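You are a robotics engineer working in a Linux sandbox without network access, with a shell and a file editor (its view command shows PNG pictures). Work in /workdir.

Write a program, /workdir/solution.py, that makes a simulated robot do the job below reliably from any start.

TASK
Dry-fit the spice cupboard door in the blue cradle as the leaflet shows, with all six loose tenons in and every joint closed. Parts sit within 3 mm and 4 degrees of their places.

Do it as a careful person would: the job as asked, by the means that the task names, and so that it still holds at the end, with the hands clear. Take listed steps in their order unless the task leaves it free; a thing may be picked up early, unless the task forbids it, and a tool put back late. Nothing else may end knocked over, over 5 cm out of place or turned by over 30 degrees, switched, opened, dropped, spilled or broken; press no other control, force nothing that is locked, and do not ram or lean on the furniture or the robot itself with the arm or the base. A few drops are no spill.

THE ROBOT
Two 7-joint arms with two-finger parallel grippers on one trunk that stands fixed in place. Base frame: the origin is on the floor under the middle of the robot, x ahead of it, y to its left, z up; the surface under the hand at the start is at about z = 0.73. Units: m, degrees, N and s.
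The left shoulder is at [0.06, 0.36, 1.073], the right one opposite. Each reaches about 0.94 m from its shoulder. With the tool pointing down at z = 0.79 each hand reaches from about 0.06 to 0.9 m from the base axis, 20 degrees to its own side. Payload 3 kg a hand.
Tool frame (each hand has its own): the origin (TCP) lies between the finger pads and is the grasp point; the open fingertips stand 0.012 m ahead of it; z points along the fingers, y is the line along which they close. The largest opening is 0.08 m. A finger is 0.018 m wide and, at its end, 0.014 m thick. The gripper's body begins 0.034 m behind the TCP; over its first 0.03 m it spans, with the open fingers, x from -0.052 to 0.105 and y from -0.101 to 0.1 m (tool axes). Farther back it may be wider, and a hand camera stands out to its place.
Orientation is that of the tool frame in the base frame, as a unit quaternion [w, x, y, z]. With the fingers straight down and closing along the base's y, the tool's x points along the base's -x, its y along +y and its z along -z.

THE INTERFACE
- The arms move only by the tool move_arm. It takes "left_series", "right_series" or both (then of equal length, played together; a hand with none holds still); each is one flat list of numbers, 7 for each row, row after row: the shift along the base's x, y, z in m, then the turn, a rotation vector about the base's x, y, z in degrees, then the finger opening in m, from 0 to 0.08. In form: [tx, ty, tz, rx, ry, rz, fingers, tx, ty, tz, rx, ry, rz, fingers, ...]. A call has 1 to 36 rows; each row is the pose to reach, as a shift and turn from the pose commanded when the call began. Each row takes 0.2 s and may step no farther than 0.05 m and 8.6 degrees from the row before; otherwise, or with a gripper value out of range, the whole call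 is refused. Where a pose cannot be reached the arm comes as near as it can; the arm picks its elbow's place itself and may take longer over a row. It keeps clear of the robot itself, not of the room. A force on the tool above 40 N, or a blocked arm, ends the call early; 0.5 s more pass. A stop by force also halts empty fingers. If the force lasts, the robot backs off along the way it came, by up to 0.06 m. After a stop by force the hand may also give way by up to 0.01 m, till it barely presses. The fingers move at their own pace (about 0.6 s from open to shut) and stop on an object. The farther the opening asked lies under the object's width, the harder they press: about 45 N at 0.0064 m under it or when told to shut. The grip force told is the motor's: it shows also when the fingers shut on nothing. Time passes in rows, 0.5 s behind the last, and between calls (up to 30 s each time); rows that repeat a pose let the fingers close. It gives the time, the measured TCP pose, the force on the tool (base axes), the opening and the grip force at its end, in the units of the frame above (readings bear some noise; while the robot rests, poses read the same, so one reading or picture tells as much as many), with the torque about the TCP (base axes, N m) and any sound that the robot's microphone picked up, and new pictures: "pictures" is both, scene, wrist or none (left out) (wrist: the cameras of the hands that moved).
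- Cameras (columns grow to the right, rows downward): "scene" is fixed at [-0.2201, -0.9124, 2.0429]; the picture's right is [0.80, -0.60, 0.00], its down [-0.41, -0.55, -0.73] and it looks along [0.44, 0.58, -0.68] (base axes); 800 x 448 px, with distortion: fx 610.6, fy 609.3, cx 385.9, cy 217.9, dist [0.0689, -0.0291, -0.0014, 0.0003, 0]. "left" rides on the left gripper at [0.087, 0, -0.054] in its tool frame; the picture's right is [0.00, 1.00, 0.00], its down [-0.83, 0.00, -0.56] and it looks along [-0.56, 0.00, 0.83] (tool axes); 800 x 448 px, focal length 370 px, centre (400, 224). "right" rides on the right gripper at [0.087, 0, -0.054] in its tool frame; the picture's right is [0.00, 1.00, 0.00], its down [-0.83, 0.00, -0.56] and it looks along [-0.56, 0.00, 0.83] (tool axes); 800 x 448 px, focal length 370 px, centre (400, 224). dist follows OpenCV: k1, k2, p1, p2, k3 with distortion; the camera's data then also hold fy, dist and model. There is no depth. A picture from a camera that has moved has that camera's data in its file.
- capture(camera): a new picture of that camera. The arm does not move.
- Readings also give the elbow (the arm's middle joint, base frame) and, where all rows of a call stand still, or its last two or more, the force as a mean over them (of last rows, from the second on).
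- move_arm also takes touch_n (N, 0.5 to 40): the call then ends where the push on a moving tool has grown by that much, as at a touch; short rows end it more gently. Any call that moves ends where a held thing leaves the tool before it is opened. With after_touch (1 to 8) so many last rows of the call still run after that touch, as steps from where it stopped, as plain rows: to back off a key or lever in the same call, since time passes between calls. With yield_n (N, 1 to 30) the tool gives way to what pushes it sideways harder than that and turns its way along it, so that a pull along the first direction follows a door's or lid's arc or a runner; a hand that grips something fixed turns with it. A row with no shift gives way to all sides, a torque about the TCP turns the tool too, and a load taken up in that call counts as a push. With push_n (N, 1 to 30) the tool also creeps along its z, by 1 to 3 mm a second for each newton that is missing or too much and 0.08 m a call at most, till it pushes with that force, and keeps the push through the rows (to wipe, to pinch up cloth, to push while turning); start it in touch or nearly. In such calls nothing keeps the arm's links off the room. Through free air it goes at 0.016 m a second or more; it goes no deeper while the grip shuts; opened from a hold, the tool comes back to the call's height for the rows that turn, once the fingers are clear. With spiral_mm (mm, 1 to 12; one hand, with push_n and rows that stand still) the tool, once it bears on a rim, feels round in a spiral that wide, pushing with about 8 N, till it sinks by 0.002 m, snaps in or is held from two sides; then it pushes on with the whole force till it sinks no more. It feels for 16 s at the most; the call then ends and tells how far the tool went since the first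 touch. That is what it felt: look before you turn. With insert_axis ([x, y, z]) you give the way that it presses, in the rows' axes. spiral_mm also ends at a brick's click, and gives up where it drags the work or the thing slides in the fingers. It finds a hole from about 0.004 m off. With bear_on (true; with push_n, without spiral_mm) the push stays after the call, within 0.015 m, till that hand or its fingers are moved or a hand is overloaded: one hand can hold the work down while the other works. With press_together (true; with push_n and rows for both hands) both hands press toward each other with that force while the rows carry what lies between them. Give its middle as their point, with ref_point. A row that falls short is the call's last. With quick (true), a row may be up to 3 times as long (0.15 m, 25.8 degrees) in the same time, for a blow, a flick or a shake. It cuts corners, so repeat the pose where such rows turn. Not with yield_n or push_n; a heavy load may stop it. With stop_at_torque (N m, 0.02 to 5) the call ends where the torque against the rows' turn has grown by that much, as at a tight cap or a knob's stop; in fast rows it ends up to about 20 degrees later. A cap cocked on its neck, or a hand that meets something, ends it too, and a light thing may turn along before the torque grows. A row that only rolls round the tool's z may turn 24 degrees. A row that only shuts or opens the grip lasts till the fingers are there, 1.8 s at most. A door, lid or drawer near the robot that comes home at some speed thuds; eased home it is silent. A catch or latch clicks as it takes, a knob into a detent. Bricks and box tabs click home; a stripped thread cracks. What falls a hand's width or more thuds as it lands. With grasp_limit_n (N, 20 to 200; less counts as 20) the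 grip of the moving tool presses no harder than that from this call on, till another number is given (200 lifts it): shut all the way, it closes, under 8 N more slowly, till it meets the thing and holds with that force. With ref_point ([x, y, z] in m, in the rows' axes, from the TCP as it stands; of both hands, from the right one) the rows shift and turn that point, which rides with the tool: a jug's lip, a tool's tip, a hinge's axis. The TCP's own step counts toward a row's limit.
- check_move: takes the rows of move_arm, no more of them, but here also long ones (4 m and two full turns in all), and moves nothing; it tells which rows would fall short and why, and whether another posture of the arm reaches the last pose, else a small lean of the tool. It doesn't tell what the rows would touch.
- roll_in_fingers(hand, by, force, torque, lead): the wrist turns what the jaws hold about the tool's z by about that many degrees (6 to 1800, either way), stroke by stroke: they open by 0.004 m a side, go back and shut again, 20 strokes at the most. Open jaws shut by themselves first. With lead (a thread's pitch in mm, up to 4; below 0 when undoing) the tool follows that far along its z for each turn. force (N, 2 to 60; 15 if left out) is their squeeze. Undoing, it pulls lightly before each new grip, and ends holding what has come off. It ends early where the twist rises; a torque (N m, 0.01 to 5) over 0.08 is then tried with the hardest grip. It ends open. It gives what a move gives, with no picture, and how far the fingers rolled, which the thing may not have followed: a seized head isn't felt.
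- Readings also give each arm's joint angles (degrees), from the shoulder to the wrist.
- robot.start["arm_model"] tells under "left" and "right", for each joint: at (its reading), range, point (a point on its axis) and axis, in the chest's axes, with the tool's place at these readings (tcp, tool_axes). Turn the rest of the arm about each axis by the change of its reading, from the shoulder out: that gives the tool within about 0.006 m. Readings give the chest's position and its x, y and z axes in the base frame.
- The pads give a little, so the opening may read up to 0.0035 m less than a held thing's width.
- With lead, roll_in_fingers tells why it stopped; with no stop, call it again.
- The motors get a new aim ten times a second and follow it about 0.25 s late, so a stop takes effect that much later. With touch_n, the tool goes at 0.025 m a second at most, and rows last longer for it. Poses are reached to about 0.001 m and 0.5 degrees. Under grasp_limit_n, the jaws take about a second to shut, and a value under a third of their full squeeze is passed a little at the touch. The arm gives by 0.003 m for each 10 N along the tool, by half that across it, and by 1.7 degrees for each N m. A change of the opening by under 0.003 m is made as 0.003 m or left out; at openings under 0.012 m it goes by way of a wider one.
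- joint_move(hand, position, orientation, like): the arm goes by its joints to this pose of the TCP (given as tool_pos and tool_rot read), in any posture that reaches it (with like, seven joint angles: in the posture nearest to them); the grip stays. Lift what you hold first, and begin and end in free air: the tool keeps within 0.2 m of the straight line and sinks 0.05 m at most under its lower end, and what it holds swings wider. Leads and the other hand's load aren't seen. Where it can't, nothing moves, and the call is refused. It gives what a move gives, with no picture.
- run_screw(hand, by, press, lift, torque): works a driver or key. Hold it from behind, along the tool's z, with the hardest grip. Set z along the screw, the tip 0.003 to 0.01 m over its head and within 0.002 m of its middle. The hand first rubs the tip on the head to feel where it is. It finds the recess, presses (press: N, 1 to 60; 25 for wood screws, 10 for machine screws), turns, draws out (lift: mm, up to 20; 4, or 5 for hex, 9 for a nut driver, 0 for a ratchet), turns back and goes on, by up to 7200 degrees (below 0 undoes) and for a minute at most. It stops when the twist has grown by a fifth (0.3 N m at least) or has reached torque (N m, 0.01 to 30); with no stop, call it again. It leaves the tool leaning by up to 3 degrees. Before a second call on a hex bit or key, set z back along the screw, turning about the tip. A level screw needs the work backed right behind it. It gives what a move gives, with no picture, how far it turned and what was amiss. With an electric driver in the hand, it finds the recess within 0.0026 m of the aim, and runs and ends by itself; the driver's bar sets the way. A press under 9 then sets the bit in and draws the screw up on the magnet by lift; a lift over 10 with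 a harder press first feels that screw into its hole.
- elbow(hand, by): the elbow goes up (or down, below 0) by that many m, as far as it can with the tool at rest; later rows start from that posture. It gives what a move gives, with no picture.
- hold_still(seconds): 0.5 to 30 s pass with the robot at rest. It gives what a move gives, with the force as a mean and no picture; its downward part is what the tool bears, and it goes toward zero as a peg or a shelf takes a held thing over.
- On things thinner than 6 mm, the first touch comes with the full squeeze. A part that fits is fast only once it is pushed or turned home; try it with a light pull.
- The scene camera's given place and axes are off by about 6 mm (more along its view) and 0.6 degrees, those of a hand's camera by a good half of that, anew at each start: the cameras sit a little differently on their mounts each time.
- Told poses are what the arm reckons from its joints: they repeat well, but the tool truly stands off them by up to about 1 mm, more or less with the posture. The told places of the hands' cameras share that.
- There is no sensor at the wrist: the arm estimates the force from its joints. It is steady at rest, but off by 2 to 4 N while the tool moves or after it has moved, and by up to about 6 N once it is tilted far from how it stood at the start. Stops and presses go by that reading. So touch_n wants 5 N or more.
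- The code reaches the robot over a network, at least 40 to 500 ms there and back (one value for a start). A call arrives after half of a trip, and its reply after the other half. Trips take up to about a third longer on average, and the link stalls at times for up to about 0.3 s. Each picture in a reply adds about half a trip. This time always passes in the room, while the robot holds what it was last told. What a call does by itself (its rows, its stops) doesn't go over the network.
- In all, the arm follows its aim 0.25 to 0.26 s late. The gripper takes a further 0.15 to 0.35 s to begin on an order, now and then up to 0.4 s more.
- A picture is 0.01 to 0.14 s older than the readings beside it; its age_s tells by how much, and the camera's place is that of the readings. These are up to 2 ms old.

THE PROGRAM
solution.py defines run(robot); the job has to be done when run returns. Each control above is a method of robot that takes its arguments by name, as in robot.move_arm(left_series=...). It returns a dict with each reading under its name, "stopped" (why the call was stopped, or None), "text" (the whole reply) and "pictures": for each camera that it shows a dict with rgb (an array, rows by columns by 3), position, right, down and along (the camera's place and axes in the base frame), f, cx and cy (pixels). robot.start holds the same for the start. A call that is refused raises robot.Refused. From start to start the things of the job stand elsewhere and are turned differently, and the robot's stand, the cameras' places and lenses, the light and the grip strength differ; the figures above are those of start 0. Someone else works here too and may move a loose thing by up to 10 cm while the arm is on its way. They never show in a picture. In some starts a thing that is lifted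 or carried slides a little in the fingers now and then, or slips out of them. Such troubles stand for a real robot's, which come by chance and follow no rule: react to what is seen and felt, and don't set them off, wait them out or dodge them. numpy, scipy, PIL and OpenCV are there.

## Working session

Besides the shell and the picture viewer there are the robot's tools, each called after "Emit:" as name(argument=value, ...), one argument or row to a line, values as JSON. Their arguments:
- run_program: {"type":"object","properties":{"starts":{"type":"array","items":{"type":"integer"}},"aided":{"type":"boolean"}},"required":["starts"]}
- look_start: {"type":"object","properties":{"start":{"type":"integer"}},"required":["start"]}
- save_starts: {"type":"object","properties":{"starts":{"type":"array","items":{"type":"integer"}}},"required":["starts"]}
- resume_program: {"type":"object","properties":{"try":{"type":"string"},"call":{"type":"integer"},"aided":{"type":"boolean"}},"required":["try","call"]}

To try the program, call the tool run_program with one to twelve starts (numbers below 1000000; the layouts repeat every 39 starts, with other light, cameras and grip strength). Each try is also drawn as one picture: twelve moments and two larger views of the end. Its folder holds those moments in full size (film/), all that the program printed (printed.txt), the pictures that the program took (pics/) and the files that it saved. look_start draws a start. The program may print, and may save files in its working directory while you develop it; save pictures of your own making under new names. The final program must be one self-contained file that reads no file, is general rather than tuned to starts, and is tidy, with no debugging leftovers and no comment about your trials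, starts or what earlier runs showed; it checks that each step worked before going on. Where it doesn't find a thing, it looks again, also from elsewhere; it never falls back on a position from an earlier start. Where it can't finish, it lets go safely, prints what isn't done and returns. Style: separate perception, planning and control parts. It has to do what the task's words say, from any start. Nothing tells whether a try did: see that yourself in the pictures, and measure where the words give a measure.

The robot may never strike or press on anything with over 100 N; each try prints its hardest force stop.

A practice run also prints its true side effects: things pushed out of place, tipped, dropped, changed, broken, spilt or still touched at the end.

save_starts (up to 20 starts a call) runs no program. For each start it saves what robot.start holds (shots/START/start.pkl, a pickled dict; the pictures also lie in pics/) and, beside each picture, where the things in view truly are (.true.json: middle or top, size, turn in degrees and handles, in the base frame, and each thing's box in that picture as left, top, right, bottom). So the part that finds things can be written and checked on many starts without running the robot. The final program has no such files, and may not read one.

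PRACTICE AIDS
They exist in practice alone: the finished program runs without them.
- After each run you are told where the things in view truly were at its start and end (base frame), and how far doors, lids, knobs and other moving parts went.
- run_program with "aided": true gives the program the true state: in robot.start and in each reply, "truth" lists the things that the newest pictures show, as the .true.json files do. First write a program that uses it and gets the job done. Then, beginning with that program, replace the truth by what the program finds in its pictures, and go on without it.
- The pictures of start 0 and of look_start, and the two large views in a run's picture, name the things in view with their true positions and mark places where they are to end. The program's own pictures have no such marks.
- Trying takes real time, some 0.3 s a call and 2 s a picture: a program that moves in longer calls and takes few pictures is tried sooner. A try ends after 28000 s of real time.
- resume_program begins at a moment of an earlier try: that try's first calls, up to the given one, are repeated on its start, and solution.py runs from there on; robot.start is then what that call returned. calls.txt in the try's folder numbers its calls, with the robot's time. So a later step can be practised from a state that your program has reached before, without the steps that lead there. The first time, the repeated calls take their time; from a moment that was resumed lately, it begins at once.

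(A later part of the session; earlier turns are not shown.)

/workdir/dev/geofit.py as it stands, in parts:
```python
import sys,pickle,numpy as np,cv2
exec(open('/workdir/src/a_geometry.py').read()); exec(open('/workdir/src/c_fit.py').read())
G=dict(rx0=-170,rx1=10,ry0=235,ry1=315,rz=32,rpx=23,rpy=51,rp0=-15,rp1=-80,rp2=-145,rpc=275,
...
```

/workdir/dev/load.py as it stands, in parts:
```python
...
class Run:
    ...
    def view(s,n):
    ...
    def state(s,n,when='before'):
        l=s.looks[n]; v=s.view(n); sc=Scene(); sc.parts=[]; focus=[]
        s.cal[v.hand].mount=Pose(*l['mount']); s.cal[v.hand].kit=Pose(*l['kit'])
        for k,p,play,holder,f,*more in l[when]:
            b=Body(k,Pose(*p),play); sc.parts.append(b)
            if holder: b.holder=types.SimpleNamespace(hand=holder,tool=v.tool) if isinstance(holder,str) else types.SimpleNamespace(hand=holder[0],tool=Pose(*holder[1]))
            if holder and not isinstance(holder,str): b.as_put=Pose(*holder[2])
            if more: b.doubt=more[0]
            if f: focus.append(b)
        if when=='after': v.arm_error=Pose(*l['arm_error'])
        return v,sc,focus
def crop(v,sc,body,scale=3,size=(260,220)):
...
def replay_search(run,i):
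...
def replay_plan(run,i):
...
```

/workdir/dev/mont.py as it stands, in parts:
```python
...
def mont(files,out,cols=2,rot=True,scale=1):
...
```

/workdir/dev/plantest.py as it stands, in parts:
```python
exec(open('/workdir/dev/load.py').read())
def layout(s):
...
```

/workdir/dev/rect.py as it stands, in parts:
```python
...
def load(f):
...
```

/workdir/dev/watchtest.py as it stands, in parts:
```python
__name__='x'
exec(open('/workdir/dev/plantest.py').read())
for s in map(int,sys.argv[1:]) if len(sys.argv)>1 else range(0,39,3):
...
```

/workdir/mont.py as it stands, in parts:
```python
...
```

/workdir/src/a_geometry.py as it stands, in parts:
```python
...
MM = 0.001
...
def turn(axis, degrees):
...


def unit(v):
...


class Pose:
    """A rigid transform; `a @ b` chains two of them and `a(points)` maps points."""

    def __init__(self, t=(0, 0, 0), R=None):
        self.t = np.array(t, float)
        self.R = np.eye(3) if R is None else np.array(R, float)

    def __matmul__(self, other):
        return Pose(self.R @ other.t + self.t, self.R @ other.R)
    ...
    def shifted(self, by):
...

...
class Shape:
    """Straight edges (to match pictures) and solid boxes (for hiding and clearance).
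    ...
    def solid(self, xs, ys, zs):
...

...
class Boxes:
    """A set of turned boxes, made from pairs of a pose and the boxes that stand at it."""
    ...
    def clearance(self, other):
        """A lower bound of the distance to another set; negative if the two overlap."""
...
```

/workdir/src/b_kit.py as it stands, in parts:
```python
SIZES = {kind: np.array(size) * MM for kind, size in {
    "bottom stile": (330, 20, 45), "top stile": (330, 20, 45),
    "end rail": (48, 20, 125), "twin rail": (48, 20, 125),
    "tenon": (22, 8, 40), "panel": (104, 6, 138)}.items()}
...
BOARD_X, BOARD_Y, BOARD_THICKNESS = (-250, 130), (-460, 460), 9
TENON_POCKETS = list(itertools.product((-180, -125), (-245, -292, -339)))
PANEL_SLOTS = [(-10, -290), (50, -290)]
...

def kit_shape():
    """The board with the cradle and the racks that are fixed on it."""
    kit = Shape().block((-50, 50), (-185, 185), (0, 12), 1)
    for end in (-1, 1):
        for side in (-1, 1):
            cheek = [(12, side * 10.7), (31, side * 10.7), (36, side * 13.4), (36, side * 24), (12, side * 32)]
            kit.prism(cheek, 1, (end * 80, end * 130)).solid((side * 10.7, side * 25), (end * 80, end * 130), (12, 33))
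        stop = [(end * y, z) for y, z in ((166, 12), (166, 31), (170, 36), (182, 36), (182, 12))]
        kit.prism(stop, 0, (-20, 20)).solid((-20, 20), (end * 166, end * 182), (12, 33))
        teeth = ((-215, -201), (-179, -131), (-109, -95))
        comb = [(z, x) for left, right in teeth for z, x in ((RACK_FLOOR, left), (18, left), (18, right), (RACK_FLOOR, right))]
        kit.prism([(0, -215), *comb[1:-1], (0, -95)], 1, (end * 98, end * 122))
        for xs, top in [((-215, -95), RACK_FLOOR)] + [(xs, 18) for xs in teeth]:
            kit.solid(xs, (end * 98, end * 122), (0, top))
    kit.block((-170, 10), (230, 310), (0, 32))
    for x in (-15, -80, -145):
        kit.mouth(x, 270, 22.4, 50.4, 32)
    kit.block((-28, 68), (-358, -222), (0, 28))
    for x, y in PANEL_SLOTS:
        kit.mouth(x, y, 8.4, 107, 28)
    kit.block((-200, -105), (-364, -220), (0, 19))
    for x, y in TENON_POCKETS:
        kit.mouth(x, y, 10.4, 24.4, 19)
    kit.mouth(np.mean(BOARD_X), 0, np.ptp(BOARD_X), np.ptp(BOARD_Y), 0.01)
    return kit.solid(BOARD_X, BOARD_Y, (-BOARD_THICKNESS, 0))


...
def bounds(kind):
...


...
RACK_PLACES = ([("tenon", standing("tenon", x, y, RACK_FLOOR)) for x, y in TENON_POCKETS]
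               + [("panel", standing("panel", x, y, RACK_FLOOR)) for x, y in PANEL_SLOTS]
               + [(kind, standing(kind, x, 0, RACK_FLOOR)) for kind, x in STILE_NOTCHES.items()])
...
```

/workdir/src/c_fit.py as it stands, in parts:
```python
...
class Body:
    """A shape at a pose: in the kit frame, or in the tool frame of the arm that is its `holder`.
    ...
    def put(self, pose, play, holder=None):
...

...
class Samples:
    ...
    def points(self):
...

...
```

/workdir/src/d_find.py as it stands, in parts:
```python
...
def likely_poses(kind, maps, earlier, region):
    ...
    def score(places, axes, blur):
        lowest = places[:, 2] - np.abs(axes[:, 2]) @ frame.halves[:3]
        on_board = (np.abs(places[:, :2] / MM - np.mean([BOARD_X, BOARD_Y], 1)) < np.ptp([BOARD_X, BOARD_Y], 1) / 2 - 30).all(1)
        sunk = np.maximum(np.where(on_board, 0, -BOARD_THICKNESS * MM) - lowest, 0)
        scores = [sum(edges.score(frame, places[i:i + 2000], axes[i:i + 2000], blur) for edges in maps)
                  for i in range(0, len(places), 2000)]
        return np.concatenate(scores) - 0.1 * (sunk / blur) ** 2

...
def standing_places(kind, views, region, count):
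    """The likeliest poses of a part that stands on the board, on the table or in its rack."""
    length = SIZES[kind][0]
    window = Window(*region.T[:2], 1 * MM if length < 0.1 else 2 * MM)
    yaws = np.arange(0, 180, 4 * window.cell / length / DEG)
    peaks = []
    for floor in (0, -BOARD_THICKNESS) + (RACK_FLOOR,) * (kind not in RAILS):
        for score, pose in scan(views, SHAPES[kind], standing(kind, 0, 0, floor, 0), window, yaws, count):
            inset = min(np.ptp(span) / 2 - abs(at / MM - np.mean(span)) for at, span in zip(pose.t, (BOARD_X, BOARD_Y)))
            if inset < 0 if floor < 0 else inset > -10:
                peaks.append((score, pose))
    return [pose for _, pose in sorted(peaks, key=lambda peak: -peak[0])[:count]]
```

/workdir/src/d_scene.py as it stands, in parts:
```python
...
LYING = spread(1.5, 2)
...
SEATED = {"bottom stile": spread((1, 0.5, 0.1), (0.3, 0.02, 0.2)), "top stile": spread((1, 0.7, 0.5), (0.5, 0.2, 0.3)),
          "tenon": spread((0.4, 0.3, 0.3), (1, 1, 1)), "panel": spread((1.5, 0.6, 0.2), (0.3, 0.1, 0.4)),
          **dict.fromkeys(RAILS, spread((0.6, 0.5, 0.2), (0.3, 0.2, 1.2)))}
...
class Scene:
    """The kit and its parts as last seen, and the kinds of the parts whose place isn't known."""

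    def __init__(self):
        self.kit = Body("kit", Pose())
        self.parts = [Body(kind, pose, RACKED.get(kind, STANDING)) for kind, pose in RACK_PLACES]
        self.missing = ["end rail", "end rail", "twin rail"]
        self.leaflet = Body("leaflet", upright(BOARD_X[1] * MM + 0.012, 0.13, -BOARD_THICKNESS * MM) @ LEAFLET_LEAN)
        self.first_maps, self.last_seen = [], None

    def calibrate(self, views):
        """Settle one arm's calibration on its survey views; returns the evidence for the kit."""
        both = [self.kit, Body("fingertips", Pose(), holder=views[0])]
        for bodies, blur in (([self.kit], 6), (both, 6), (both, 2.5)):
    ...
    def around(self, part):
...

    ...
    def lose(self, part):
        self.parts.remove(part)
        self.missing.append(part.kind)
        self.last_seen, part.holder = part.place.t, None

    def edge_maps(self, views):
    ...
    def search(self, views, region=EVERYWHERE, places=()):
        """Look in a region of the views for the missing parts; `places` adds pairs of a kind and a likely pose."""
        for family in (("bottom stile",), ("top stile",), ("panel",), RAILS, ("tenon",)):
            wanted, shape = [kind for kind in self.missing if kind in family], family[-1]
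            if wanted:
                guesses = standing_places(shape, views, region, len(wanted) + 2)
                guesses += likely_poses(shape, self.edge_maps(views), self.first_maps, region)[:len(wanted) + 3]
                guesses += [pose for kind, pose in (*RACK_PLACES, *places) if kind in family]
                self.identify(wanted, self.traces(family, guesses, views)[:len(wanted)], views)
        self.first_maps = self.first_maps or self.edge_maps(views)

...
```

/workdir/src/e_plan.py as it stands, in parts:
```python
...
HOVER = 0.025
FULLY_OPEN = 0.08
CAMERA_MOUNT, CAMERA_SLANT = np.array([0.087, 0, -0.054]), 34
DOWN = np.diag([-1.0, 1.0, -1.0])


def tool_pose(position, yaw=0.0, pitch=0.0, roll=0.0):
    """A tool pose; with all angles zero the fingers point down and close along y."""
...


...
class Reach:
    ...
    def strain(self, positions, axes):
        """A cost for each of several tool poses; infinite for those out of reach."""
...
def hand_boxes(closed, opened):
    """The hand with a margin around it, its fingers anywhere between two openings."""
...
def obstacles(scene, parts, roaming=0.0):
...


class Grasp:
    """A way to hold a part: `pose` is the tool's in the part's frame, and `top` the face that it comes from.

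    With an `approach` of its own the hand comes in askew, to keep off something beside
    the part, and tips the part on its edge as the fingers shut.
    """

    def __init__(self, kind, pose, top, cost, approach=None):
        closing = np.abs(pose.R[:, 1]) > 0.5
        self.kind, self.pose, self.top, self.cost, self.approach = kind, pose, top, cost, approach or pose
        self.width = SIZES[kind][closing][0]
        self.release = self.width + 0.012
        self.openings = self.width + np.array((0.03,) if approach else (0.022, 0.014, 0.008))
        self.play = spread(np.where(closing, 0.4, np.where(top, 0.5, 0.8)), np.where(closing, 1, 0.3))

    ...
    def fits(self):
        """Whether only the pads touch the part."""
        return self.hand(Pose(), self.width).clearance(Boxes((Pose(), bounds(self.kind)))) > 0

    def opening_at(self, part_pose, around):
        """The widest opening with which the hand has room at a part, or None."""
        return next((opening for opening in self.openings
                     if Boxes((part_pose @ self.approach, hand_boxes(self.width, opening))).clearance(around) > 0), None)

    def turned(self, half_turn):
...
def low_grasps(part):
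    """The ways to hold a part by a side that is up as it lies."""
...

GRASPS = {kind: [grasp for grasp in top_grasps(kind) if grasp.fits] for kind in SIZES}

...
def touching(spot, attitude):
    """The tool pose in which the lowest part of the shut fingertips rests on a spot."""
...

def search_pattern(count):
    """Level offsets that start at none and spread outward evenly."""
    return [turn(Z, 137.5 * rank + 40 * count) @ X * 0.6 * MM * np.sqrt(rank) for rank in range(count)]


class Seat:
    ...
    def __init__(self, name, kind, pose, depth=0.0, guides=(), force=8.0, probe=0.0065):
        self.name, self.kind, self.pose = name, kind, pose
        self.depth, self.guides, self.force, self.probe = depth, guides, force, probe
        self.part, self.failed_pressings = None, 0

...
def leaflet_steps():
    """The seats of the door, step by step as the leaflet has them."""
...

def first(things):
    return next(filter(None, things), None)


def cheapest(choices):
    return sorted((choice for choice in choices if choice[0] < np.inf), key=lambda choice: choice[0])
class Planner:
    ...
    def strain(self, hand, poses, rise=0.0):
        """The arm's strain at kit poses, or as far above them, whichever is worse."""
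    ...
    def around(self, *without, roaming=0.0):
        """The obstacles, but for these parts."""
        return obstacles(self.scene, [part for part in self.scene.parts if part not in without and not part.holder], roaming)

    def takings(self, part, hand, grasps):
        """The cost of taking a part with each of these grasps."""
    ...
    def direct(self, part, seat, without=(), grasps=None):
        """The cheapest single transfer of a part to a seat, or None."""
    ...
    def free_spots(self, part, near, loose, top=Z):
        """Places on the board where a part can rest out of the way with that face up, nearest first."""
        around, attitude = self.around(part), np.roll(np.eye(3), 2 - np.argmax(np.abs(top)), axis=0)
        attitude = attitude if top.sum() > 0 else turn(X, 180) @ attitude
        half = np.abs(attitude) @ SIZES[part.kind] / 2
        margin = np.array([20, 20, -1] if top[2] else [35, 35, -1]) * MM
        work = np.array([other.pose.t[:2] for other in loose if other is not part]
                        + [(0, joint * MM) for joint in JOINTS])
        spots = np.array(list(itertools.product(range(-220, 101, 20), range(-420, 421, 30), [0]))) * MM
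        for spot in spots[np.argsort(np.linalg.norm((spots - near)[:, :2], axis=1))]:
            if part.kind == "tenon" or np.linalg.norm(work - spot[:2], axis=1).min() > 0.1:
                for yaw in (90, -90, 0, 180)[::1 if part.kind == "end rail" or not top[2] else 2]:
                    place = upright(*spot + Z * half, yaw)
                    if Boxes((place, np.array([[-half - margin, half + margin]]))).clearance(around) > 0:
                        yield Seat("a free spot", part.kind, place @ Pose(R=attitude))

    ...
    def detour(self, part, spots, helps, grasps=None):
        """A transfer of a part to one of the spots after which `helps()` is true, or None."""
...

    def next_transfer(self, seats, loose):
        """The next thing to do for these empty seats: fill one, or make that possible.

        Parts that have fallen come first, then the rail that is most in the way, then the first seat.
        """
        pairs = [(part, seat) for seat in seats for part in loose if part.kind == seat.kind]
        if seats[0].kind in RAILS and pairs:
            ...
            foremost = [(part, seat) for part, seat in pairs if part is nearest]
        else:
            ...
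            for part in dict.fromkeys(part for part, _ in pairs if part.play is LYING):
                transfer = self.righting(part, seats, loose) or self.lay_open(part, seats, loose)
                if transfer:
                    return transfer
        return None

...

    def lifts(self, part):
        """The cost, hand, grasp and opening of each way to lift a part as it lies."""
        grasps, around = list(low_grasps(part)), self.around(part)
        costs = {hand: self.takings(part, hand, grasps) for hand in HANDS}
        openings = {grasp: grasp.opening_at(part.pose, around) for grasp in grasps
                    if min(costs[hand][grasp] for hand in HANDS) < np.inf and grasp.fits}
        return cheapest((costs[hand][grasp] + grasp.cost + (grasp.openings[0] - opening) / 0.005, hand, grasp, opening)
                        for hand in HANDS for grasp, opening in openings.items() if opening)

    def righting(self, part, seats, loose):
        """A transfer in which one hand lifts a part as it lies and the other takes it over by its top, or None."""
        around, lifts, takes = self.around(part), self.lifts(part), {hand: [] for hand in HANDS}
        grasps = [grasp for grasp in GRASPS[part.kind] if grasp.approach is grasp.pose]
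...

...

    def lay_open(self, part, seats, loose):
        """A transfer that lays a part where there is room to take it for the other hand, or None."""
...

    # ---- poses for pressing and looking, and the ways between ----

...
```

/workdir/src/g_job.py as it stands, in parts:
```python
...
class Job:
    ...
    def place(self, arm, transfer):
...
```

View /workdir/v/a.png

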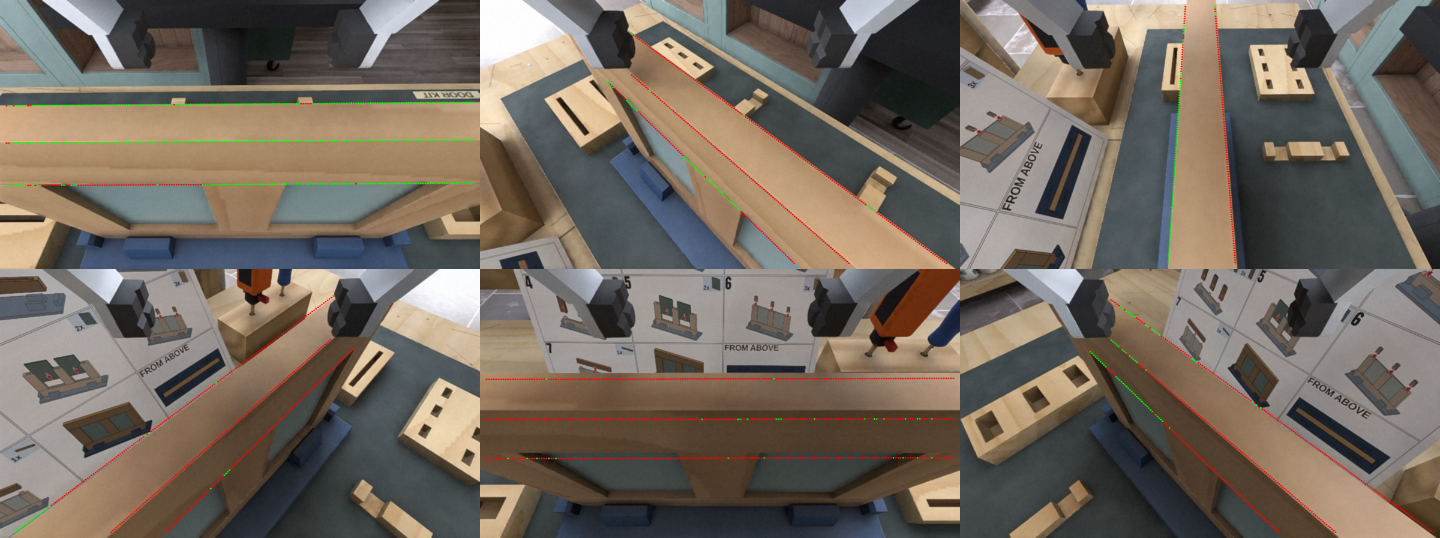

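```bash
cd /workdir && cat > /tmp/t2.py <<'EOF'
exec(open('/workdir/dev/load.py').read())
r=Run('016_start120')
i=[i for i,p in enumerate(r.log['plans']) if p['call']==120][0]
sc,pl,seats,loose=replay_plan(r,i); part=[p for p in loose if p.play is LYING][0]
print(part.pose.t*1000,part.pose.R)
L=pl.lifts(part); print(len(L),[(round(c,1),h,g.top,g.width,o) for c,h,g,o in L[:5]])
v=r.view(128); v.arm_error=Pose(*r.looks[128]['arm_error'])
_,views,_=replay_search(r,1)
mont([crop(v,sc,part,2,(200,150)) for v in views[:6]],"/workdir/v/a.png",3)
EOF
python3 /tmp/t2.py
```

```text
[ -27.23 -169.26   31.35] [[-0.46  0.8   0.38]
 [-0.89 -0.42 -0.19]
 [ 0.01 -0.42  0.91]]
0 []
```

View /workdir/v/a.png

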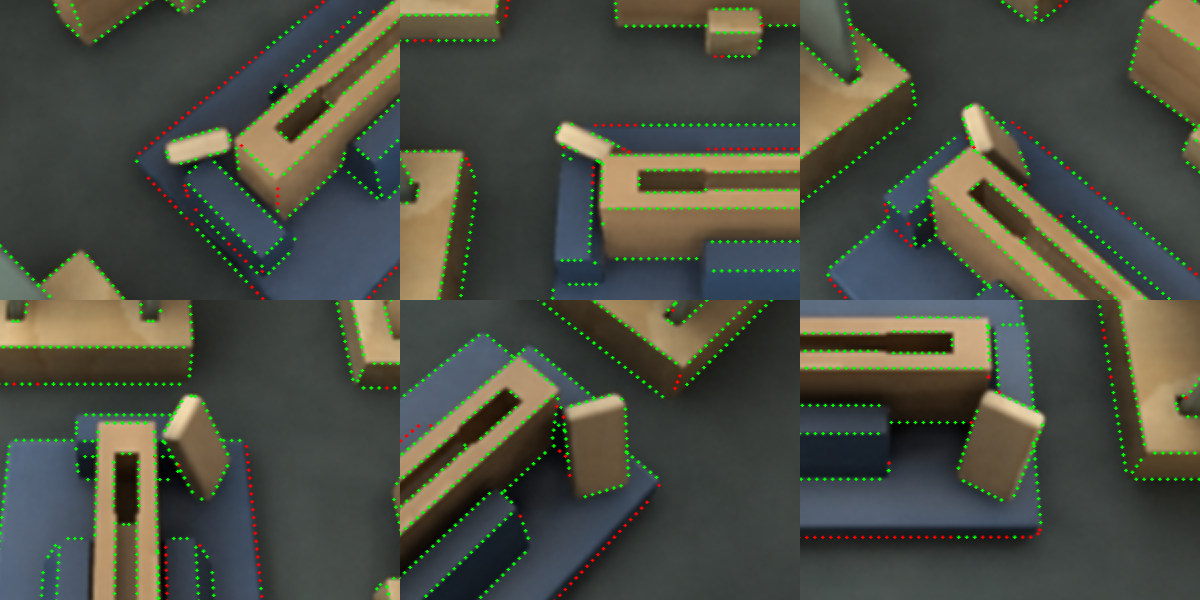

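```bash
cd /workdir && grep -l "proud 1[0-9]\.[0-9]" runs/01[34]*/log.txt; for f in $(grep -l "proud 1[0-9]\.[0-9]" runs/01[34]*/log.txt); do n=$(grep -n "proud 1[0-9]\.[0-9]" $f | head -1 | cut -d: -f1); echo "## $f"; sed -n "$((n-16)),$((n+32))p" $f | grep -E "push|PRESSED|HELD|MISHAP|===|grip" | sed -E 's/ +/ /g; s/ at \[.*//' | cut -c1-130; done | head -120
```

```text
runs/013_start102/log.txt
runs/013_start107/log.txt
runs/014_start108/log.txt
## runs/013_start102/log.txt
 HELD panel 166/0.70 at[ 0.2 68.4 255.4] moved[-1.9 0. -0.6 -0. 1.6 -0. ] err[-1.8 -8.6 1.4] yaw-0 tilt4
237 push 126.5 -> 130.2 off [ 0.9 -0.9] F[-1.1, -1.4, 6.3]
238 push 137.0 -> 136.9 off [-0.4 0.2] F[-0.3, -0.5, -0.2]
239 push 126.5 -> 130.1 off [ 0.6 -1. ] F[-2.0, -1.2, 6.7]
240 push 137.0 -> 136.9 off [-0.1 0.2] F[-0.8, -0.3, -2.0]
241 push 126.5 -> 129.7 off [ 0.5 -0.5] F[-0.9, -1.5, 6.6]
242 push 137.0 -> 136.9 off [-0.9 0. ] F[0.4, 0.3, -1.1]
243 push 126.5 -> 130.1 off [ 0.1 -0.5] F[-0.7, -1.3, 4.3]
244 push 137.0 -> 136.4 off [ 0. -0.3] F[1.4, 0.4, -0.1]
245 push 126.5 -> 128.9 off [-0.1 -0.6] F[-1.3, -0.3, 5.4]
247 push -3.0 -> 14.3 off [ 1.6 -0.6] F[-2.8, -2.3, 29.9]
248 push 13.8 -> 13.7 off [ 0.2 -0.3] F[-0.2, 0.2, -1.3]
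249 grip 18 gap 18.1 force 0.1
251 grip 0 gap 4.8 force 36.7
252 push -3.0 -> 11.9 off [1.7 0.1] F[-0.4, -0.4, 26.6]
253 push 11.4 -> 12.3 off [0.4 0.4] F[-0.9, 0.7, 2.1]
254 PRESSED left panel proud 11.9
256 push -3.0 -> 14.2 off [ 2.5 -0.6] F[-0.1, -1.6, 29.5]
257 push 13.7 -> 14.2 off [-0.6 -0. ] F[0.1, -0.6, 2.0]
258 PRESSED left panel proud 14.2
260 push -3.0 -> 11.1 off [1.6 2. ] F[-0.2, 5.2, 23.9]
261 push 10.6 -> 11.2 off [-0.4 0.2] F[-0.1, 1.9, 2.6]
262 PRESSED left panel proud 11.1
264 === panel
268 grip 0 gap 5.9 force 35.9
 HELD panel 120/0.78 at[ -1.8 -74.7 276.5] moved[-4. 1.6 0.2 1.3 1.2 0.2] err[-1.8 -3.7 1.5] yaw-0 tilt0
 HELD panel 150/0.78 at[ 0.1 -74.8 257.1] moved[-4.3 -0.1 0.9 -0.4 2.8 -0.1] err[-1.9 -7.8 2.1] yaw+0 tilt1
274 push 126.5 -> 131.3 off [0.7 0.2] F[-0.2, -0.4, 9.0]
275 push 137.0 -> 136.6 off [-0.2 0.2] F[-0.1, 1.0, -1.2]
276 push 126.5 -> 132.0 off [ 1.1 -0.3] F[-0.2, -0.4, 11.1]
277 push 137.0 -> 136.4 off [0.2 0.1] F[-0.8, -1.2, -1.1]
278 push 126.5 -> 131.5 off [0.7 0.1] F[-1.2, -0.6, 10.0]
279 push 137.0 -> 136.6 off [ 0.3 -0.4] F[-0.9, 0.0, 0.7]
280 push 126.5 -> 130.8 off [ 0.8 -0.4] F[-1.1, 0.0, 8.8]
281 push 137.0 -> 136.4 off [-0.1 -0.1] F[-0.8, 0.1, -1.9]
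282 push 126.5 -> 131.3 off [ 0.7 -0.1] F[-0.9, -1.0, 9.1]
283 push 137.0 -> 137.0 off [-0.1 -0. ] F[-1.0, -0.4, -2.2]
 HELD panel 144/0.78 at[ -0.1 -67.4 276.6] moved[ 2.4 -0.1 0.4 -0.2 -1.7 0.2] err[-2.1 -7.4 2.6] yaw+0 tilt6
 HELD panel 148/0.80 at[ -0.2 -69.2 256.2] moved[ 0.3 -0.1 0.5 -0.1 -0.5 -0.1] err[-2.2 -6.2 3.2] yaw+0 tilt4
288 push 126.5 -> 130.8 off [-0.2 0.6] F[-1.8, -0.1, 7.2]
## runs/013_start107/log.txt
282 grip 0 gap 6.0 force 39.0
 HELD panel 157/0.68 at[ 0.4 74.2 276.1] moved[ 4.4 -0.1 -0.6 0.4 -2.7 0.7] err[0.4 0.2 0.1] yaw+1 tilt0
 SLID HELD panel 137/0.83 at[ 0.7 75.8 253.5] moved[ 4.7 -0.1 -2.4 0. -2.2 0. ] err[ 0.7 4.8 -2.5] yaw+1 tilt3
288 push 126.5 -> 126.9 off [ 0.3 -0.5] F[0.3, -2.0, -0.2]
290 push -3.0 -> 10.0 off [2.5 8. ] F[-1.5, 12.4, 22.7]
291 push 9.5 -> 12.0 off [1.3 3.7] F[1.0, 5.1, 3.8]
292 grip 18 gap 18.0 force 0.1
294 grip 0 gap 5.6 force 39.1
295 push -3.0 -> 15.3 off [1.9 1.6] F[-2.8, 3.5, 27.8]
296 push 14.8 -> 15.5 off [-0.1 0.2] F[0.4, -0.7, 1.4]
297 PRESSED left panel proud 15.3
299 push -3.0 -> 15.2 off [2.1 1.1] F[-2.0, 3.1, 29.4]
300 push 14.7 -> 15.5 off [ 0.3 -0.4] F[0.3, -1.9, 0.6]
301 PRESSED left panel proud 15.2
303 MISHAP the left hand doesn't get to its place
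306 === panel
310 grip 0 gap 6.0 force 38.8
 HELD panel 87/0.83 at[ 1.5 -72.1 278.2] moved[-1. -1.6 0.6 -0. 0.7 -1.9] err[ 0.5 -2.1 2.2] yaw-2 tilt0
 HELD panel 136/0.88 at[ 1. -69.5 256.3] moved[ 0.4 -0.1 0.3 0. -0.5 -0.2] err[ 2. -1.5 2.3] yaw-2 tilt1
316 push 126.5 -> 126.4 off [-0. 0.4] F[-0.1, 1.8, -1.0]
317 MISHAP the right arm was stopped: stopped in row 9 (right hand): the force on the tool passed its limit at 55 N (the readings 
## runs/014_start108/log.txt
 HELD top stile 137/1.00 at[ 0.9 0.8 229.7] moved[-1.7 -0. -0.2 0. 11.9 0.2] err[0.9 0.8 1.7] yaw+0 tilt179
 HELD top stile 216/0.82 at[ 0.6 -0.4 228.6] moved[-3. 0.4 -1.1 -0.3 12.6 0.3] err[ 0.6 -0.4 0.6] yaw+0 tilt179
363 push 8.0 -> 11.5 off [-0.2 -0.2] F[-1.3, 2.0, 5.3]
364 push 34.0 -> 34.4 off [-0.3 -0. ] F[0.7, -0.5, -4.2]
 HELD top stile 128/1.00 at[ 0.7 0.6 228.4] moved[-1.9 -0.1 -1.3 0.1 12.9 0.5] err[0.7 1.6 0.4] yaw+0 tilt176
 SLID HELD top stile 201/0.42 at[ 0.3 -1.7 216.6] moved[ -6.8 0.2 -12.4 0. 11.5 0.3] err[ 0.3 -0.7 -11.4] yaw+0 tilt176
368 push 8.0 -> 8.9 off [-0.1 -0.2] F[-1.1, 2.0, -1.3]
369 push -3.0 -> 0.0 off [-0.6 0.1] F[0.0, 2.4, 1.0]
370 push -0.5 -> 0.2 off [-0.5 0.1] F[0.0, 1.9, -0.9]
371 grip 32 gap 31.9 force 0.1
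373 grip 0 gap 0.0 force 20.8
374 push -3.0 -> 12.0 off [ 1.4 -0.8] F[-0.7, 2.5, 27.0]
375 push 11.5 -> 12.5 off [-0.3 -0.4] F[-0.7, 0.0, 1.1]
376 PRESSED top stile proud 12.0
378 push -3.0 -> 11.5 off [ 1.2 -0.4] F[-0.8, -0.6, 24.9]
379 push -5.0 -> 11.3 off [-1.7 -0.2] F[0.2, 0.9, 29.0]
380 push 10.8 -> 11.8 off [0.4 0.1] F[-1.3, 1.0, 2.3]
381 PRESSED top stile proud 11.3
383 push -3.0 -> 12.3 off [ 1.3 -1.1] F[-2.6, 1.5, 25.2]
384 push -5.6 -> 12.2 off [-1.4 -0.5] F[-1.3, 1.5, 29.5]
385 push 11.7 -> 12.6 off [0.1 0. ] F[1.0, -0.2, 0.3]
386 PRESSED top stile proud 12.2
393 grip 0 gap 0.0 force 21.1
394 push -3.0 -> 1.6 off [0.1 0.1] F[-0.6, 0.5, 9.5]
395 push -11.9 -> 1.4 off [-0.4 -0.3] F[-0.8, 1.2, 21.3]
396 push -15.5 -> 1.4 off [-1.3 -0.2] F[1.1, 2.3, 28.5]
397 push 0.9 -> 1.9 off [-0.1 0.4] F[-0.2, 0.4, 1.4]
398 PRESSED top stile proud 1.4
402 MISHAP the left hand has met something
```

```bash
cd /workdir && cat > /tmp/t3.py <<'EOF'
exec(open('/workdir/dev/load.py').read())
r=Run('016_start120')
i=[i for i,p in enumerate(r.log['plans']) if p['call']==120][0]
sc,pl,seats,loose=replay_plan(r,i); part=[p for p in loose if p.play is LYING][0]
ar=pl.around(part); print(len(ar.centres))
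t=time.time(); G=list(low_grasps(part)); print(len(G),time.time()-t)
t=time.time(); [hand_boxes(0.02,0.03) for g in G]; print((time.time()-t)/len(G))
hb=hand_boxes(0.02,0.03)
t=time.time(); B=[Boxes((part.pose@g.pose,hb)) for g in G]; print((time.time()-t)/len(G))
t=time.time(); [b.clearance(ar) for b in B]; print((time.time()-t)/len(G))
EOF
OMP_NUM_THREADS=1 python3 /tmp/t3.py
```

```text
34
720 0.03452467918395996
4.0406319830152724e-05
1.7944971720377604e-05
0.0003098818990919325
```

```bash
cd /workdir && python3 - <<'EOF'
import re
def sub(path, old, new, count=1):
    s=open(path).read(); assert old in s, (path, old[:60]); open(path,'w').write(s.replace(old,new,count))
P='src/e_plan.py'
sub(P,'''    With an `approach` of its own the hand comes in askew, to keep off something beside
    the part, and tips the part on its edge as the fingers shut.
''','''    With an `approach` of its own the hand comes in askew, to keep off something beside the
    part, which then turns square as the fingers shut; `span` is the room that it takes between them.
''')
sub(P,'''        self.release = self.width + 0.012
        self.openings = self.width + np.array((0.03,) if approach else (0.022, 0.014, 0.008))
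''','''        across, square, deep = np.abs(self.approach.R[closing][0])
        self.span = (self.width + 2 * abs(self.approach.t[closing][0]) + 0.02 * across + 0.024 * deep) / square
        self.release = self.width + 0.012
        self.openings = np.minimum(self.span + (0.022, 0.014, 0.008), FULLY_OPEN)
''')
sub(P,'''        return self.hand(Pose(), self.width).clearance(Boxes((Pose(), bounds(self.kind)))) > 0

    def opening_at(self, part_pose, around):
        """The widest opening with which the hand has room at a part, or None."""
        return next((opening for opening in self.openings
                     if Boxes((part_pose @ self.approach, hand_boxes(self.width, opening))).clearance(around) > 0), None)
''','''        hands = [(pose, hand_boxes(gap, gap)) for pose, gap in ((self.pose, self.width), (self.approach, self.span))]
        return self.span < FULLY_OPEN - 0.006 and Boxes(*hands).clearance(Boxes((Pose(), bounds(self.kind)))) > 0

    def above(self, part_pose, height):
        """The tool's pose on its way in, which leads down along the faces to be gripped."""
        closing = part_pose.R @ self.pose.R[:, 1]
        return (part_pose @ self.approach).shifted(unit(Z - closing[2] * closing) * height)

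    def opening_at(self, part_pose, around):
        """The widest opening with which the hand has room to come to a part, or None."""
        def has_room(opening):
            return all(Boxes((self.above(part_pose, height), hand_boxes(self.width, opening))).clearance(around) > 0
                       for height in (0, 0.02, 0.045))

        return first(filter(has_room, self.openings)) if has_room(self.openings[-1]) else None
''')
sub(P,'''GRASPS = {kind''','''def askew_grasps(part):
    """The low grasps with the hand turned about the vertical and rolled."""
    for grasp, yaw, roll in itertools.product(low_grasps(part), (0, -20, 20, -40, 40), (0, -20, 20)):
        if yaw or roll:
            approach = Pose(grasp.pose.t, turn(part.pose.R[2], yaw) @ grasp.pose.R @ turn(X, roll))
            yield Grasp(part.kind, grasp.pose, grasp.top, grasp.cost + (abs(yaw) + abs(roll)) / 5, approach)


GRASPS = {kind''')
sub(P,'''def search_pattern(''','''def resting_on(part, spot, attitude):
    """The tool pose in which the shut fingertips, coming down over a spot, first touch a part."""
    tips, body = Shape().solid((-9, 9), (-14, 14), (-8, 12)).boxes, Boxes((part.pose, bounds(part.kind)))
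    pose = touching(spot + Z * 0.1, attitude)
    for _ in range(12):
        pose = pose.shifted(-Z * Boxes((pose, tips)).clearance(body))
    return pose


def search_pattern(''')
sub(P,'''        self.part, self.failed_pressings = None, 0''','''        self.part, self.jammed = None, False''')
sub(P,'''def first(things):
    return next(filter(None, things), None)


''','''class Drag:
    """One hand bears on a part, with the tool at `touch` in the part's frame, and slides it by `shift`."""

    def __init__(self, part, hand, touch, shift):
        self.part, self.hand, self.touch, self.shift = part, hand, touch, shift


''')
sub('src/a_geometry.py','''class Pose:''','''def first(things):
    return next(filter(None, things), None)


class Pose:''')
sub(P,'''        """The obstacles, but for these parts."""
        return obstacles(self.scene, [part for part in self.scene.parts if part not in without and not part.holder], roaming)
''','''        """The obstacles, but for these parts."""
        parts = [part for part in self.scene.parts + self.scene.ghosts if part not in without and not part.holder]
        return obstacles(self.scene, parts, roaming)
''')
sub(P,'''[35, 35, -1]''','''[26, 26, -1]''')
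sub(P,'''    def next_transfer(self, seats, loose):
        """The next thing to do for these empty seats: fill one, or make that possible.
''','''    def next_move(self, seats, loose):
        """The next Transfer or Drag for these empty seats: one that fills a seat, or makes that possible.
''')
sub(P,'''                transfer = self.righting(part, seats, loose) or self.lay_open(part, seats, loose)
                if transfer:
                    return transfer
''','''                move = (self.righting(part, seats, loose) or self.lay_open(part, seats, loose, low_grasps(part))
                        or self.lay_open(part, seats, loose, askew_grasps(part)) or self.drag(part))
                if move:
                    return move
''')
sub(P,'''    def lifts(self, part):
        """The cost, hand, grasp and opening of each way to lift a part as it lies."""
        grasps, around = list(low_grasps(part)), self.around(part)
        costs = {hand: self.takings(part, hand, grasps) for hand in HANDS}
        openings = {grasp: grasp.opening_at(part.pose, around) for grasp in grasps
                    if min(costs[hand][grasp] for hand in HANDS) < np.inf and grasp.fits}
        return cheapest((costs[hand][grasp] + grasp.cost + (grasp.openings[0] - opening) / 0.005, hand, grasp, opening)
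                        for hand in HANDS for grasp, opening in openings.items() if opening)
''','''    def lifts(self, part, grasps):
        """The cost, hand, grasp and opening of each way to lift a part with one of these grasps."""
        grasps, around = list(grasps), self.around(part)
        costs = {hand: self.takings(part, hand, grasps) for hand in HANDS}
        openings = {grasp: grasp.opening_at(part.pose, around) for grasp in grasps
                    if min(costs[hand][grasp] for hand in HANDS) < np.inf}
        return cheapest((costs[hand][grasp] + grasp.cost + (grasp.openings[0] - opening) / 0.005, hand, grasp, opening)
                        for grasp, opening in openings.items() if opening and grasp.fits for hand in HANDS)
''')
sub(P,'''self.around(part), self.lifts(part), {hand''','''self.around(part), self.lifts(part, low_grasps(part)), {hand''')
s=open(P).read(); a=s.index('    def lay_open('); b=s.index('    # ---- poses for pressing')
s=s[:a]+'''    def lay_open(self, part, seats, loose, grasps):
        """A transfer, with one of these grasps, that lays a part where there is room to take it anew; or None."""
        def easy():
            return (first(self.direct(part, seat) for seat in seats if seat.kind == part.kind)
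                    or self.righting(part, seats, loose))

        grasps = list(dict.fromkeys(grasp for _, _, grasp, _ in self.lifts(part, grasps)))
        for top in dict.fromkeys(tuple(grasp.top) for grasp in grasps):
            chosen = [grasp for grasp in grasps if tuple(grasp.top) == top][:60]
            spots = (spot for spot in itertools.islice(self.free_spots(part, part.pose.t, loose, np.array(top)), 300)
                     if self.direct(part, spot, grasps=chosen))
            transfer = self.detour(part, itertools.islice(spots, 0, 36, 3), easy, chosen)
            if transfer:
                return transfer
        return None

    def drag(self, part):
        """The shortest Drag after which a part can be lifted, or None."""
        home, around = part.pose, self.around(part)
        grasps = [*low_grasps(part), *itertools.islice(askew_grasps(part), 0, None, 11)]
        shifts = [(length + 0.01 * self.setbacks * self.dice.random(), turn(Z, azimuth) @ X * length)
                  for length in (0.02, 0.04, 0.07, 0.11, 0.16, 0.22) for azimuth in range(0, 360, 30)]
        for _, shift in cheapest(shifts):
            stages = np.linspace(0, 1, 9)[:, None] * shift
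            slid = Boxes(*[(home.shifted(stage + Z * MM), bounds(part.kind) - bounds("tenon") / 8) for stage in stages[1:]])
            if slid.clearance(around) > 0 and np.all(np.abs(home.t + shift - BOARD_MIDDLE)[:2] < BOARD_HALF):
                part.pose = home.shifted(shift)
                liftable = len(self.lifts(part, grasps)) >= 4
                part.pose = home
                drag = liftable and self.bearing(part, stages, around)
                if drag:
                    return drag
        return None

    def bearing(self, part, stages, around):
        """The Drag in which a hand bears on a part most squarely and has room at all these stages, or None."""
        offsets = [X * 0] + [side * axis / 4 for axis in np.diag(np.minimum(SIZES[part.kind], 0.16)) for side in (-1, 1)]
        choices = list(itertools.product(offsets, range(0, 360, 30), (0, -20, 20, -40, 40)))
        touches = [resting_on(part, part.pose(offset), tool_pose(Z, yaw, pitch).R) for offset, yaw, pitch in choices]
        awkward = np.array([2 * offset.any() + abs(pitch) / 10 for offset, _, pitch in choices])
        options = [option for hand in HANDS for option in zip(
            awkward + self.strain(hand, touches, 0.06) + self.strain(hand, [touch.shifted(stages[-1]) for touch in touches]),
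            [hand] * len(touches), touches)]
        return first(Drag(part, hand, part.pose.inv @ touch, stages[-1]) for _, hand, touch in cheapest(options)
                     if Boxes(*[(touch.shifted(stage - Z * DRAG_DEPTH), hand_boxes(0, 0)) for stage in stages]).clearance(around) > 0)

'''+s[b:]
s=s.replace('''FULLY_OPEN = 0.08
''','''FULLY_OPEN = 0.08
DRAG_DEPTH = 3.5 * MM
"""How far under a part's top the fingertips are aimed to drag it."""
''')
open(P,'w').write(s)
sub('src/b_kit.py','''TENON_POCKETS''','''BOARD_MIDDLE, BOARD_HALF = np.mean([BOARD_X, BOARD_Y, (0, 0)], 1) * MM, np.ptp([BOARD_X, BOARD_Y], 1) * MM / 2
TENON_POCKETS''')
sub('src/d_find.py','''        on_board = (np.abs(places[:, :2] / MM - np.mean([BOARD_X, BOARD_Y], 1)) < np.ptp([BOARD_X, BOARD_Y], 1) / 2 - 30).all(1)
        sunk = np.maximum(np.where(on_board, 0, -BOARD_THICKNESS * MM) - lowest, 0)''','''        sunk = np.maximum(np.where(inset(places) > 0.03, 0, -BOARD_THICKNESS * MM) - lowest, 0)''')
sub('src/d_find.py','''            inset = min(np.ptp(span) / 2 - abs(at / MM - np.mean(span)) for at, span in zip(pose.t, (BOARD_X, BOARD_Y)))
            if inset < 0 if floor < 0 else inset > -10:''','''            if inset(pose.t) < 0 if floor < 0 else inset(pose.t) > -0.01:''')
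sub('src/b_kit.py','''BOARD_MIDDLE, BOARD_HALF = np.mean([BOARD_X, BOARD_Y, (0, 0)], 1) * MM, np.ptp([BOARD_X, BOARD_Y], 1) * MM / 2
''','')
sub('src/b_kit.py','''def kit_shape():''','''def inset(points):
    """How far points lie inside the board's outline."""
    low, high = np.array([BOARD_X, BOARD_Y]).T * MM
    return np.minimum(points[..., :2] - low, high - points[..., :2]).min(-1)


def kit_shape():''')
sub(P,'''np.all(np.abs(home.t + shift - BOARD_MIDDLE)[:2] < BOARD_HALF)''','''inset(home.t + shift) > min(inset(home.t), 0.02)''')
S='src/d_scene.py'
sub(S,'''    """The kit and its parts as last seen, and the kinds of the parts whose place isn't known."""
''','''    """The kit and its parts as last seen, and the kinds of the parts whose place isn't known.

    While lost parts are searched for, their `ghosts` stay where they were last.
    """
''')
sub(S,'''        self.first_maps, self.last_seen = [], None''','''        self.ghosts, self.first_maps = [], []''')
sub(S,'''        self.last_seen, part.holder = part.place.t, None
''','''        self.ghosts.append(Body(part.kind, part.place, LYING))
        part.holder = None
''')
sub(S,'''                guesses += [pose for kind, pose in (*RACK_PLACES, *places) if kind in family]
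''','''                guesses += [pose for kind, pose in (*RACK_PLACES, *places) if kind in family]
                guesses += [ghost.pose for ghost in self.ghosts if ghost.kind in family]
''')
EOF
sed -i 's/next_transfer/next_move/g' dev/*.py
cat > dev/falltest.py <<'EOF'
__name__='x'
exec(open('/workdir/dev/plantest.py').read())
kind=sys.argv[1]; N=int(sys.argv[2]); res=[]
def case(i):
    rng=np.random.default_rng(i)
    s=int(rng.integers(39)); org,sc,pl=layout(s); loose=list(sc.parts); steps=leaflet_steps()
    upto={'tenon':[1,4][i%2],'rail':2,'stile':[0,5][i%2],'panel':3}[kind]
    for step in steps[:upto]:
        for seat in step:
            p=[p for p in loose if p.kind==seat.kind][0]; loose.remove(p); seat.part=p; p.put(seat.pose,SEATED[p.kind])
    seats=steps[upto]; part=[p for p in loose if p.kind==seats[0].kind][0]; a,b=part.pose.t,seats[int(rng.integers(len(seats)))].pose.t
    face=int(rng.random()<0.8) if 'stile' not in kind else 1
    att=turn(X,90*rng.choice([-1,1])) if face else turn(Y,90*rng.choice([-1,1]))
    around=pl.around(part)
    while True:
        c=a+(b-a)*rng.random()*0.8+rng.normal(size=3)*0.04; R=turn(Z,rng.random()*360 if 'stile' not in kind else 0)@(att if 'stile' not in kind else turn(Z,90+rng.normal()*8)@att)
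        h=np.abs(R[2])@SIZES[part.kind]/2
        for z in (0,18,19,28,32,12,None):
            if z is None: break
            pose=Pose((c[0],c[1],z*MM+h+1e-4),R)
            if Boxes((pose,bounds(part.kind))).clearance(around)>0 and (Boxes((pose.shifted(-Z*MM),bounds(part.kind)*(0.3+0.7*np.abs(R[2])))).clearance(around)<0 or (z==18 and 'stile' in kind and -0.21<c[0]<-0.1)): break
        if z is not None and -0.245<c[0]<0.12: break
    part.put(pose,LYING); return s,org,sc,pl,part,seats,loose,face
if N>0:
  for i in range(N):
    s,org,sc,pl,part,seats,loose,face=case(i); t0=time.time(); how='-'
    for name,f in (('R',lambda:pl.righting(part,seats,loose)),('L',lambda:pl.lay_open(part,seats,loose,low_grasps(part))),('A',lambda:pl.lay_open(part,seats,loose,askew_grasps(part))),('D',lambda:pl.drag(part))):
        t=f()
        if t: how=name; break
    res.append(how)
    if how in 'D-': print(i,s,org[:2],'face',face,(part.pose.t*1000).round(),round(part.pose.yaw),how,t.shift*1000 if t else (len(pl.lifts(part,low_grasps(part))),len(pl.lifts(part,askew_grasps(part)))),'%.0fs'%(time.time()-t0),flush=True)
  print(kind,''.join(res))
EOF
export OMP_NUM_THREADS=1 OPENBLAS_NUM_THREADS=1
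(timeout 560 python3 dev/falltest.py tenon 40 > /tmp/f1 2>&1 &) ; timeout 280 python3 dev/falltest.py rail 24; timeout 270 python3 dev/falltest.py stile 16; cat /tmp/f1
```

```text
1 18 [0.73 0.01] face 0 [-89. -40.  24.] 100 D [20.  0.  0.] 3s
13 34 [ 0.79 -0.04] face 0 [-89.  61.  24.] -97 D [20.  0.  0.] 3s
17 28 [0.58 0.11] face 1 [38. -8. 22.] 2 D [34.64 20.    0.  ] 5s
23 1 [0.73 0.06] face 1 [54. 10. 22.] 175 - (0, 0) 4s
rail RDRRRRRRRRRRRDRRRDRRRRR-
5 26 [0.68 0.16] face 1 [-52.  17.  22.] 91 D [  -0. -160.    0.] 7s
8 28 [0.58 0.11] face 1 [-175.   52.   28.] 95 D [-10.    17.32   0.  ] 3s
12 23 [0.73 0.11] face 1 [-159.   29.   28.] 90 D [-34.64  20.     0.  ] 6s
stile RRAARDRRDRRRDRAA
3 31 [0.73 0.11] face 1 [-85. -74.   4.] 58 - (0, 0) 9s
```

```bash
sleep 200; cat /tmp/f1; pgrep -f falltest
```

```text
3 31 [0.73 0.11] face 1 [-85. -74.   4.] 58 - (0, 0) 9s
25 19 [0.64 0.01] face 1 [-37.  46.  16.] -76 - (0, 0) 38s
29 36 [0.58 0.11] face 1 [ -96. -172.    4.] 137 - (0, 0) 13s
33 34 [ 0.79 -0.04] face 1 [-162. -155.    4.] -164 D [-17.32 -10.     0.  ] 6s
35 4 [0.73 0.11] face 1 [ -89. -156.    4.] -151 - (0, 0) 16s
tenon RLL-RRRRRLRRRRARLLARRARLL-LAA-ARRDR-RRLR
```

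```bash
cd /workdir && cat > /tmp/t4.py <<'EOF'
import sys; kind0=sys.argv[1]; ids=list(map(int,sys.argv[2:])); sys.argv=['',kind0,'0']
exec(open('/workdir/dev/falltest.py').read())
for i in ids:
    s,org,sc,pl,part,seats,loose,face=case(i); around=pl.around(part); home=part.pose
    print('case',i,s,org,home.t*1000,home.yaw,seats[0].name,'bearing at rest',bool(pl.bearing(part,np.zeros((1,3)),around)))
    grasps = [*low_grasps(part), *itertools.islice(askew_grasps(part), 0, None, 11)]
    for length in (0.02,0.04,0.07):
        row=''
        for az in range(0,360,30):
            shift=turn(Z,az)@X*length; stages=np.linspace(0,1,9)[:,None]*shift
            slid = Boxes(*[(home.shifted(stage + Z * MM), bounds(part.kind) - bounds("tenon") / 8) for stage in stages[1:]])
            if slid.clearance(around)<=0: row+=' x'; continue
            part.pose=home.shifted(shift); n=len(pl.lifts(part,grasps)); part.pose=home
            row+=' %d%s'%(n,'b' if pl.bearing(part,stages,around) else '')
        print(length,row)
EOF
export OMP_NUM_THREADS=1; python3 /tmp/t4.py tenon 3 25 29 35; python3 /tmp/t4.py rail 23
```

```text
case 3 31 [0.73 0.11 0.74] [-84.89 -73.85   4.1 ] 57.50600926934828 upper left tenon bearing at rest False
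0.02  x x 0 0 x x x x x x 0 x
0.04  x x x 0 x x x x x x x x
0.07  x x x 0 x x x x x x x x
case 25 19 [0.64 0.01 0.74] [-37.44  46.42  16.1 ] -75.63569493167078 upper left tenon bearing at rest False
0.02  x x x x 1 14 14 14 1 0 x x
0.04  x x x x 14 37 25 28 7 0 x x
0.07  x x x x 17 x x x 26 0 x x
case 29 36 [0.58 0.11 0.74] [ -95.98 -172.13    4.1 ] 136.88229667556865 upper left tenon bearing at rest False
0.02  2 2 0 x x x x x 4 2 1 3
0.04  x x 2 x x x x x x x 3 x
0.07  x x x x x x x x x x 2 x
case 35 4 [0.73 0.11 0.74] [ -89.32 -156.22    4.1 ] -150.7235974272446 upper left tenon bearing at rest False
0.02  0 0 0 x x x x x x 0 4 0
0.04  x x 0 x x x x x x 5 1 x
0.07  x x x x x x x x x 0 6 x
case 23 1 [0.73 0.06 0.74] [54.36  9.5  22.1 ] 174.82976285097465 left rail bearing at rest True
0.02  0 0b 0b 0b 0b x x x 0b 0b 0 0
0.04  0 0 0 x x x x x x 0 0 0
0.07  0 0 x x x x x x x 0 0 0
```

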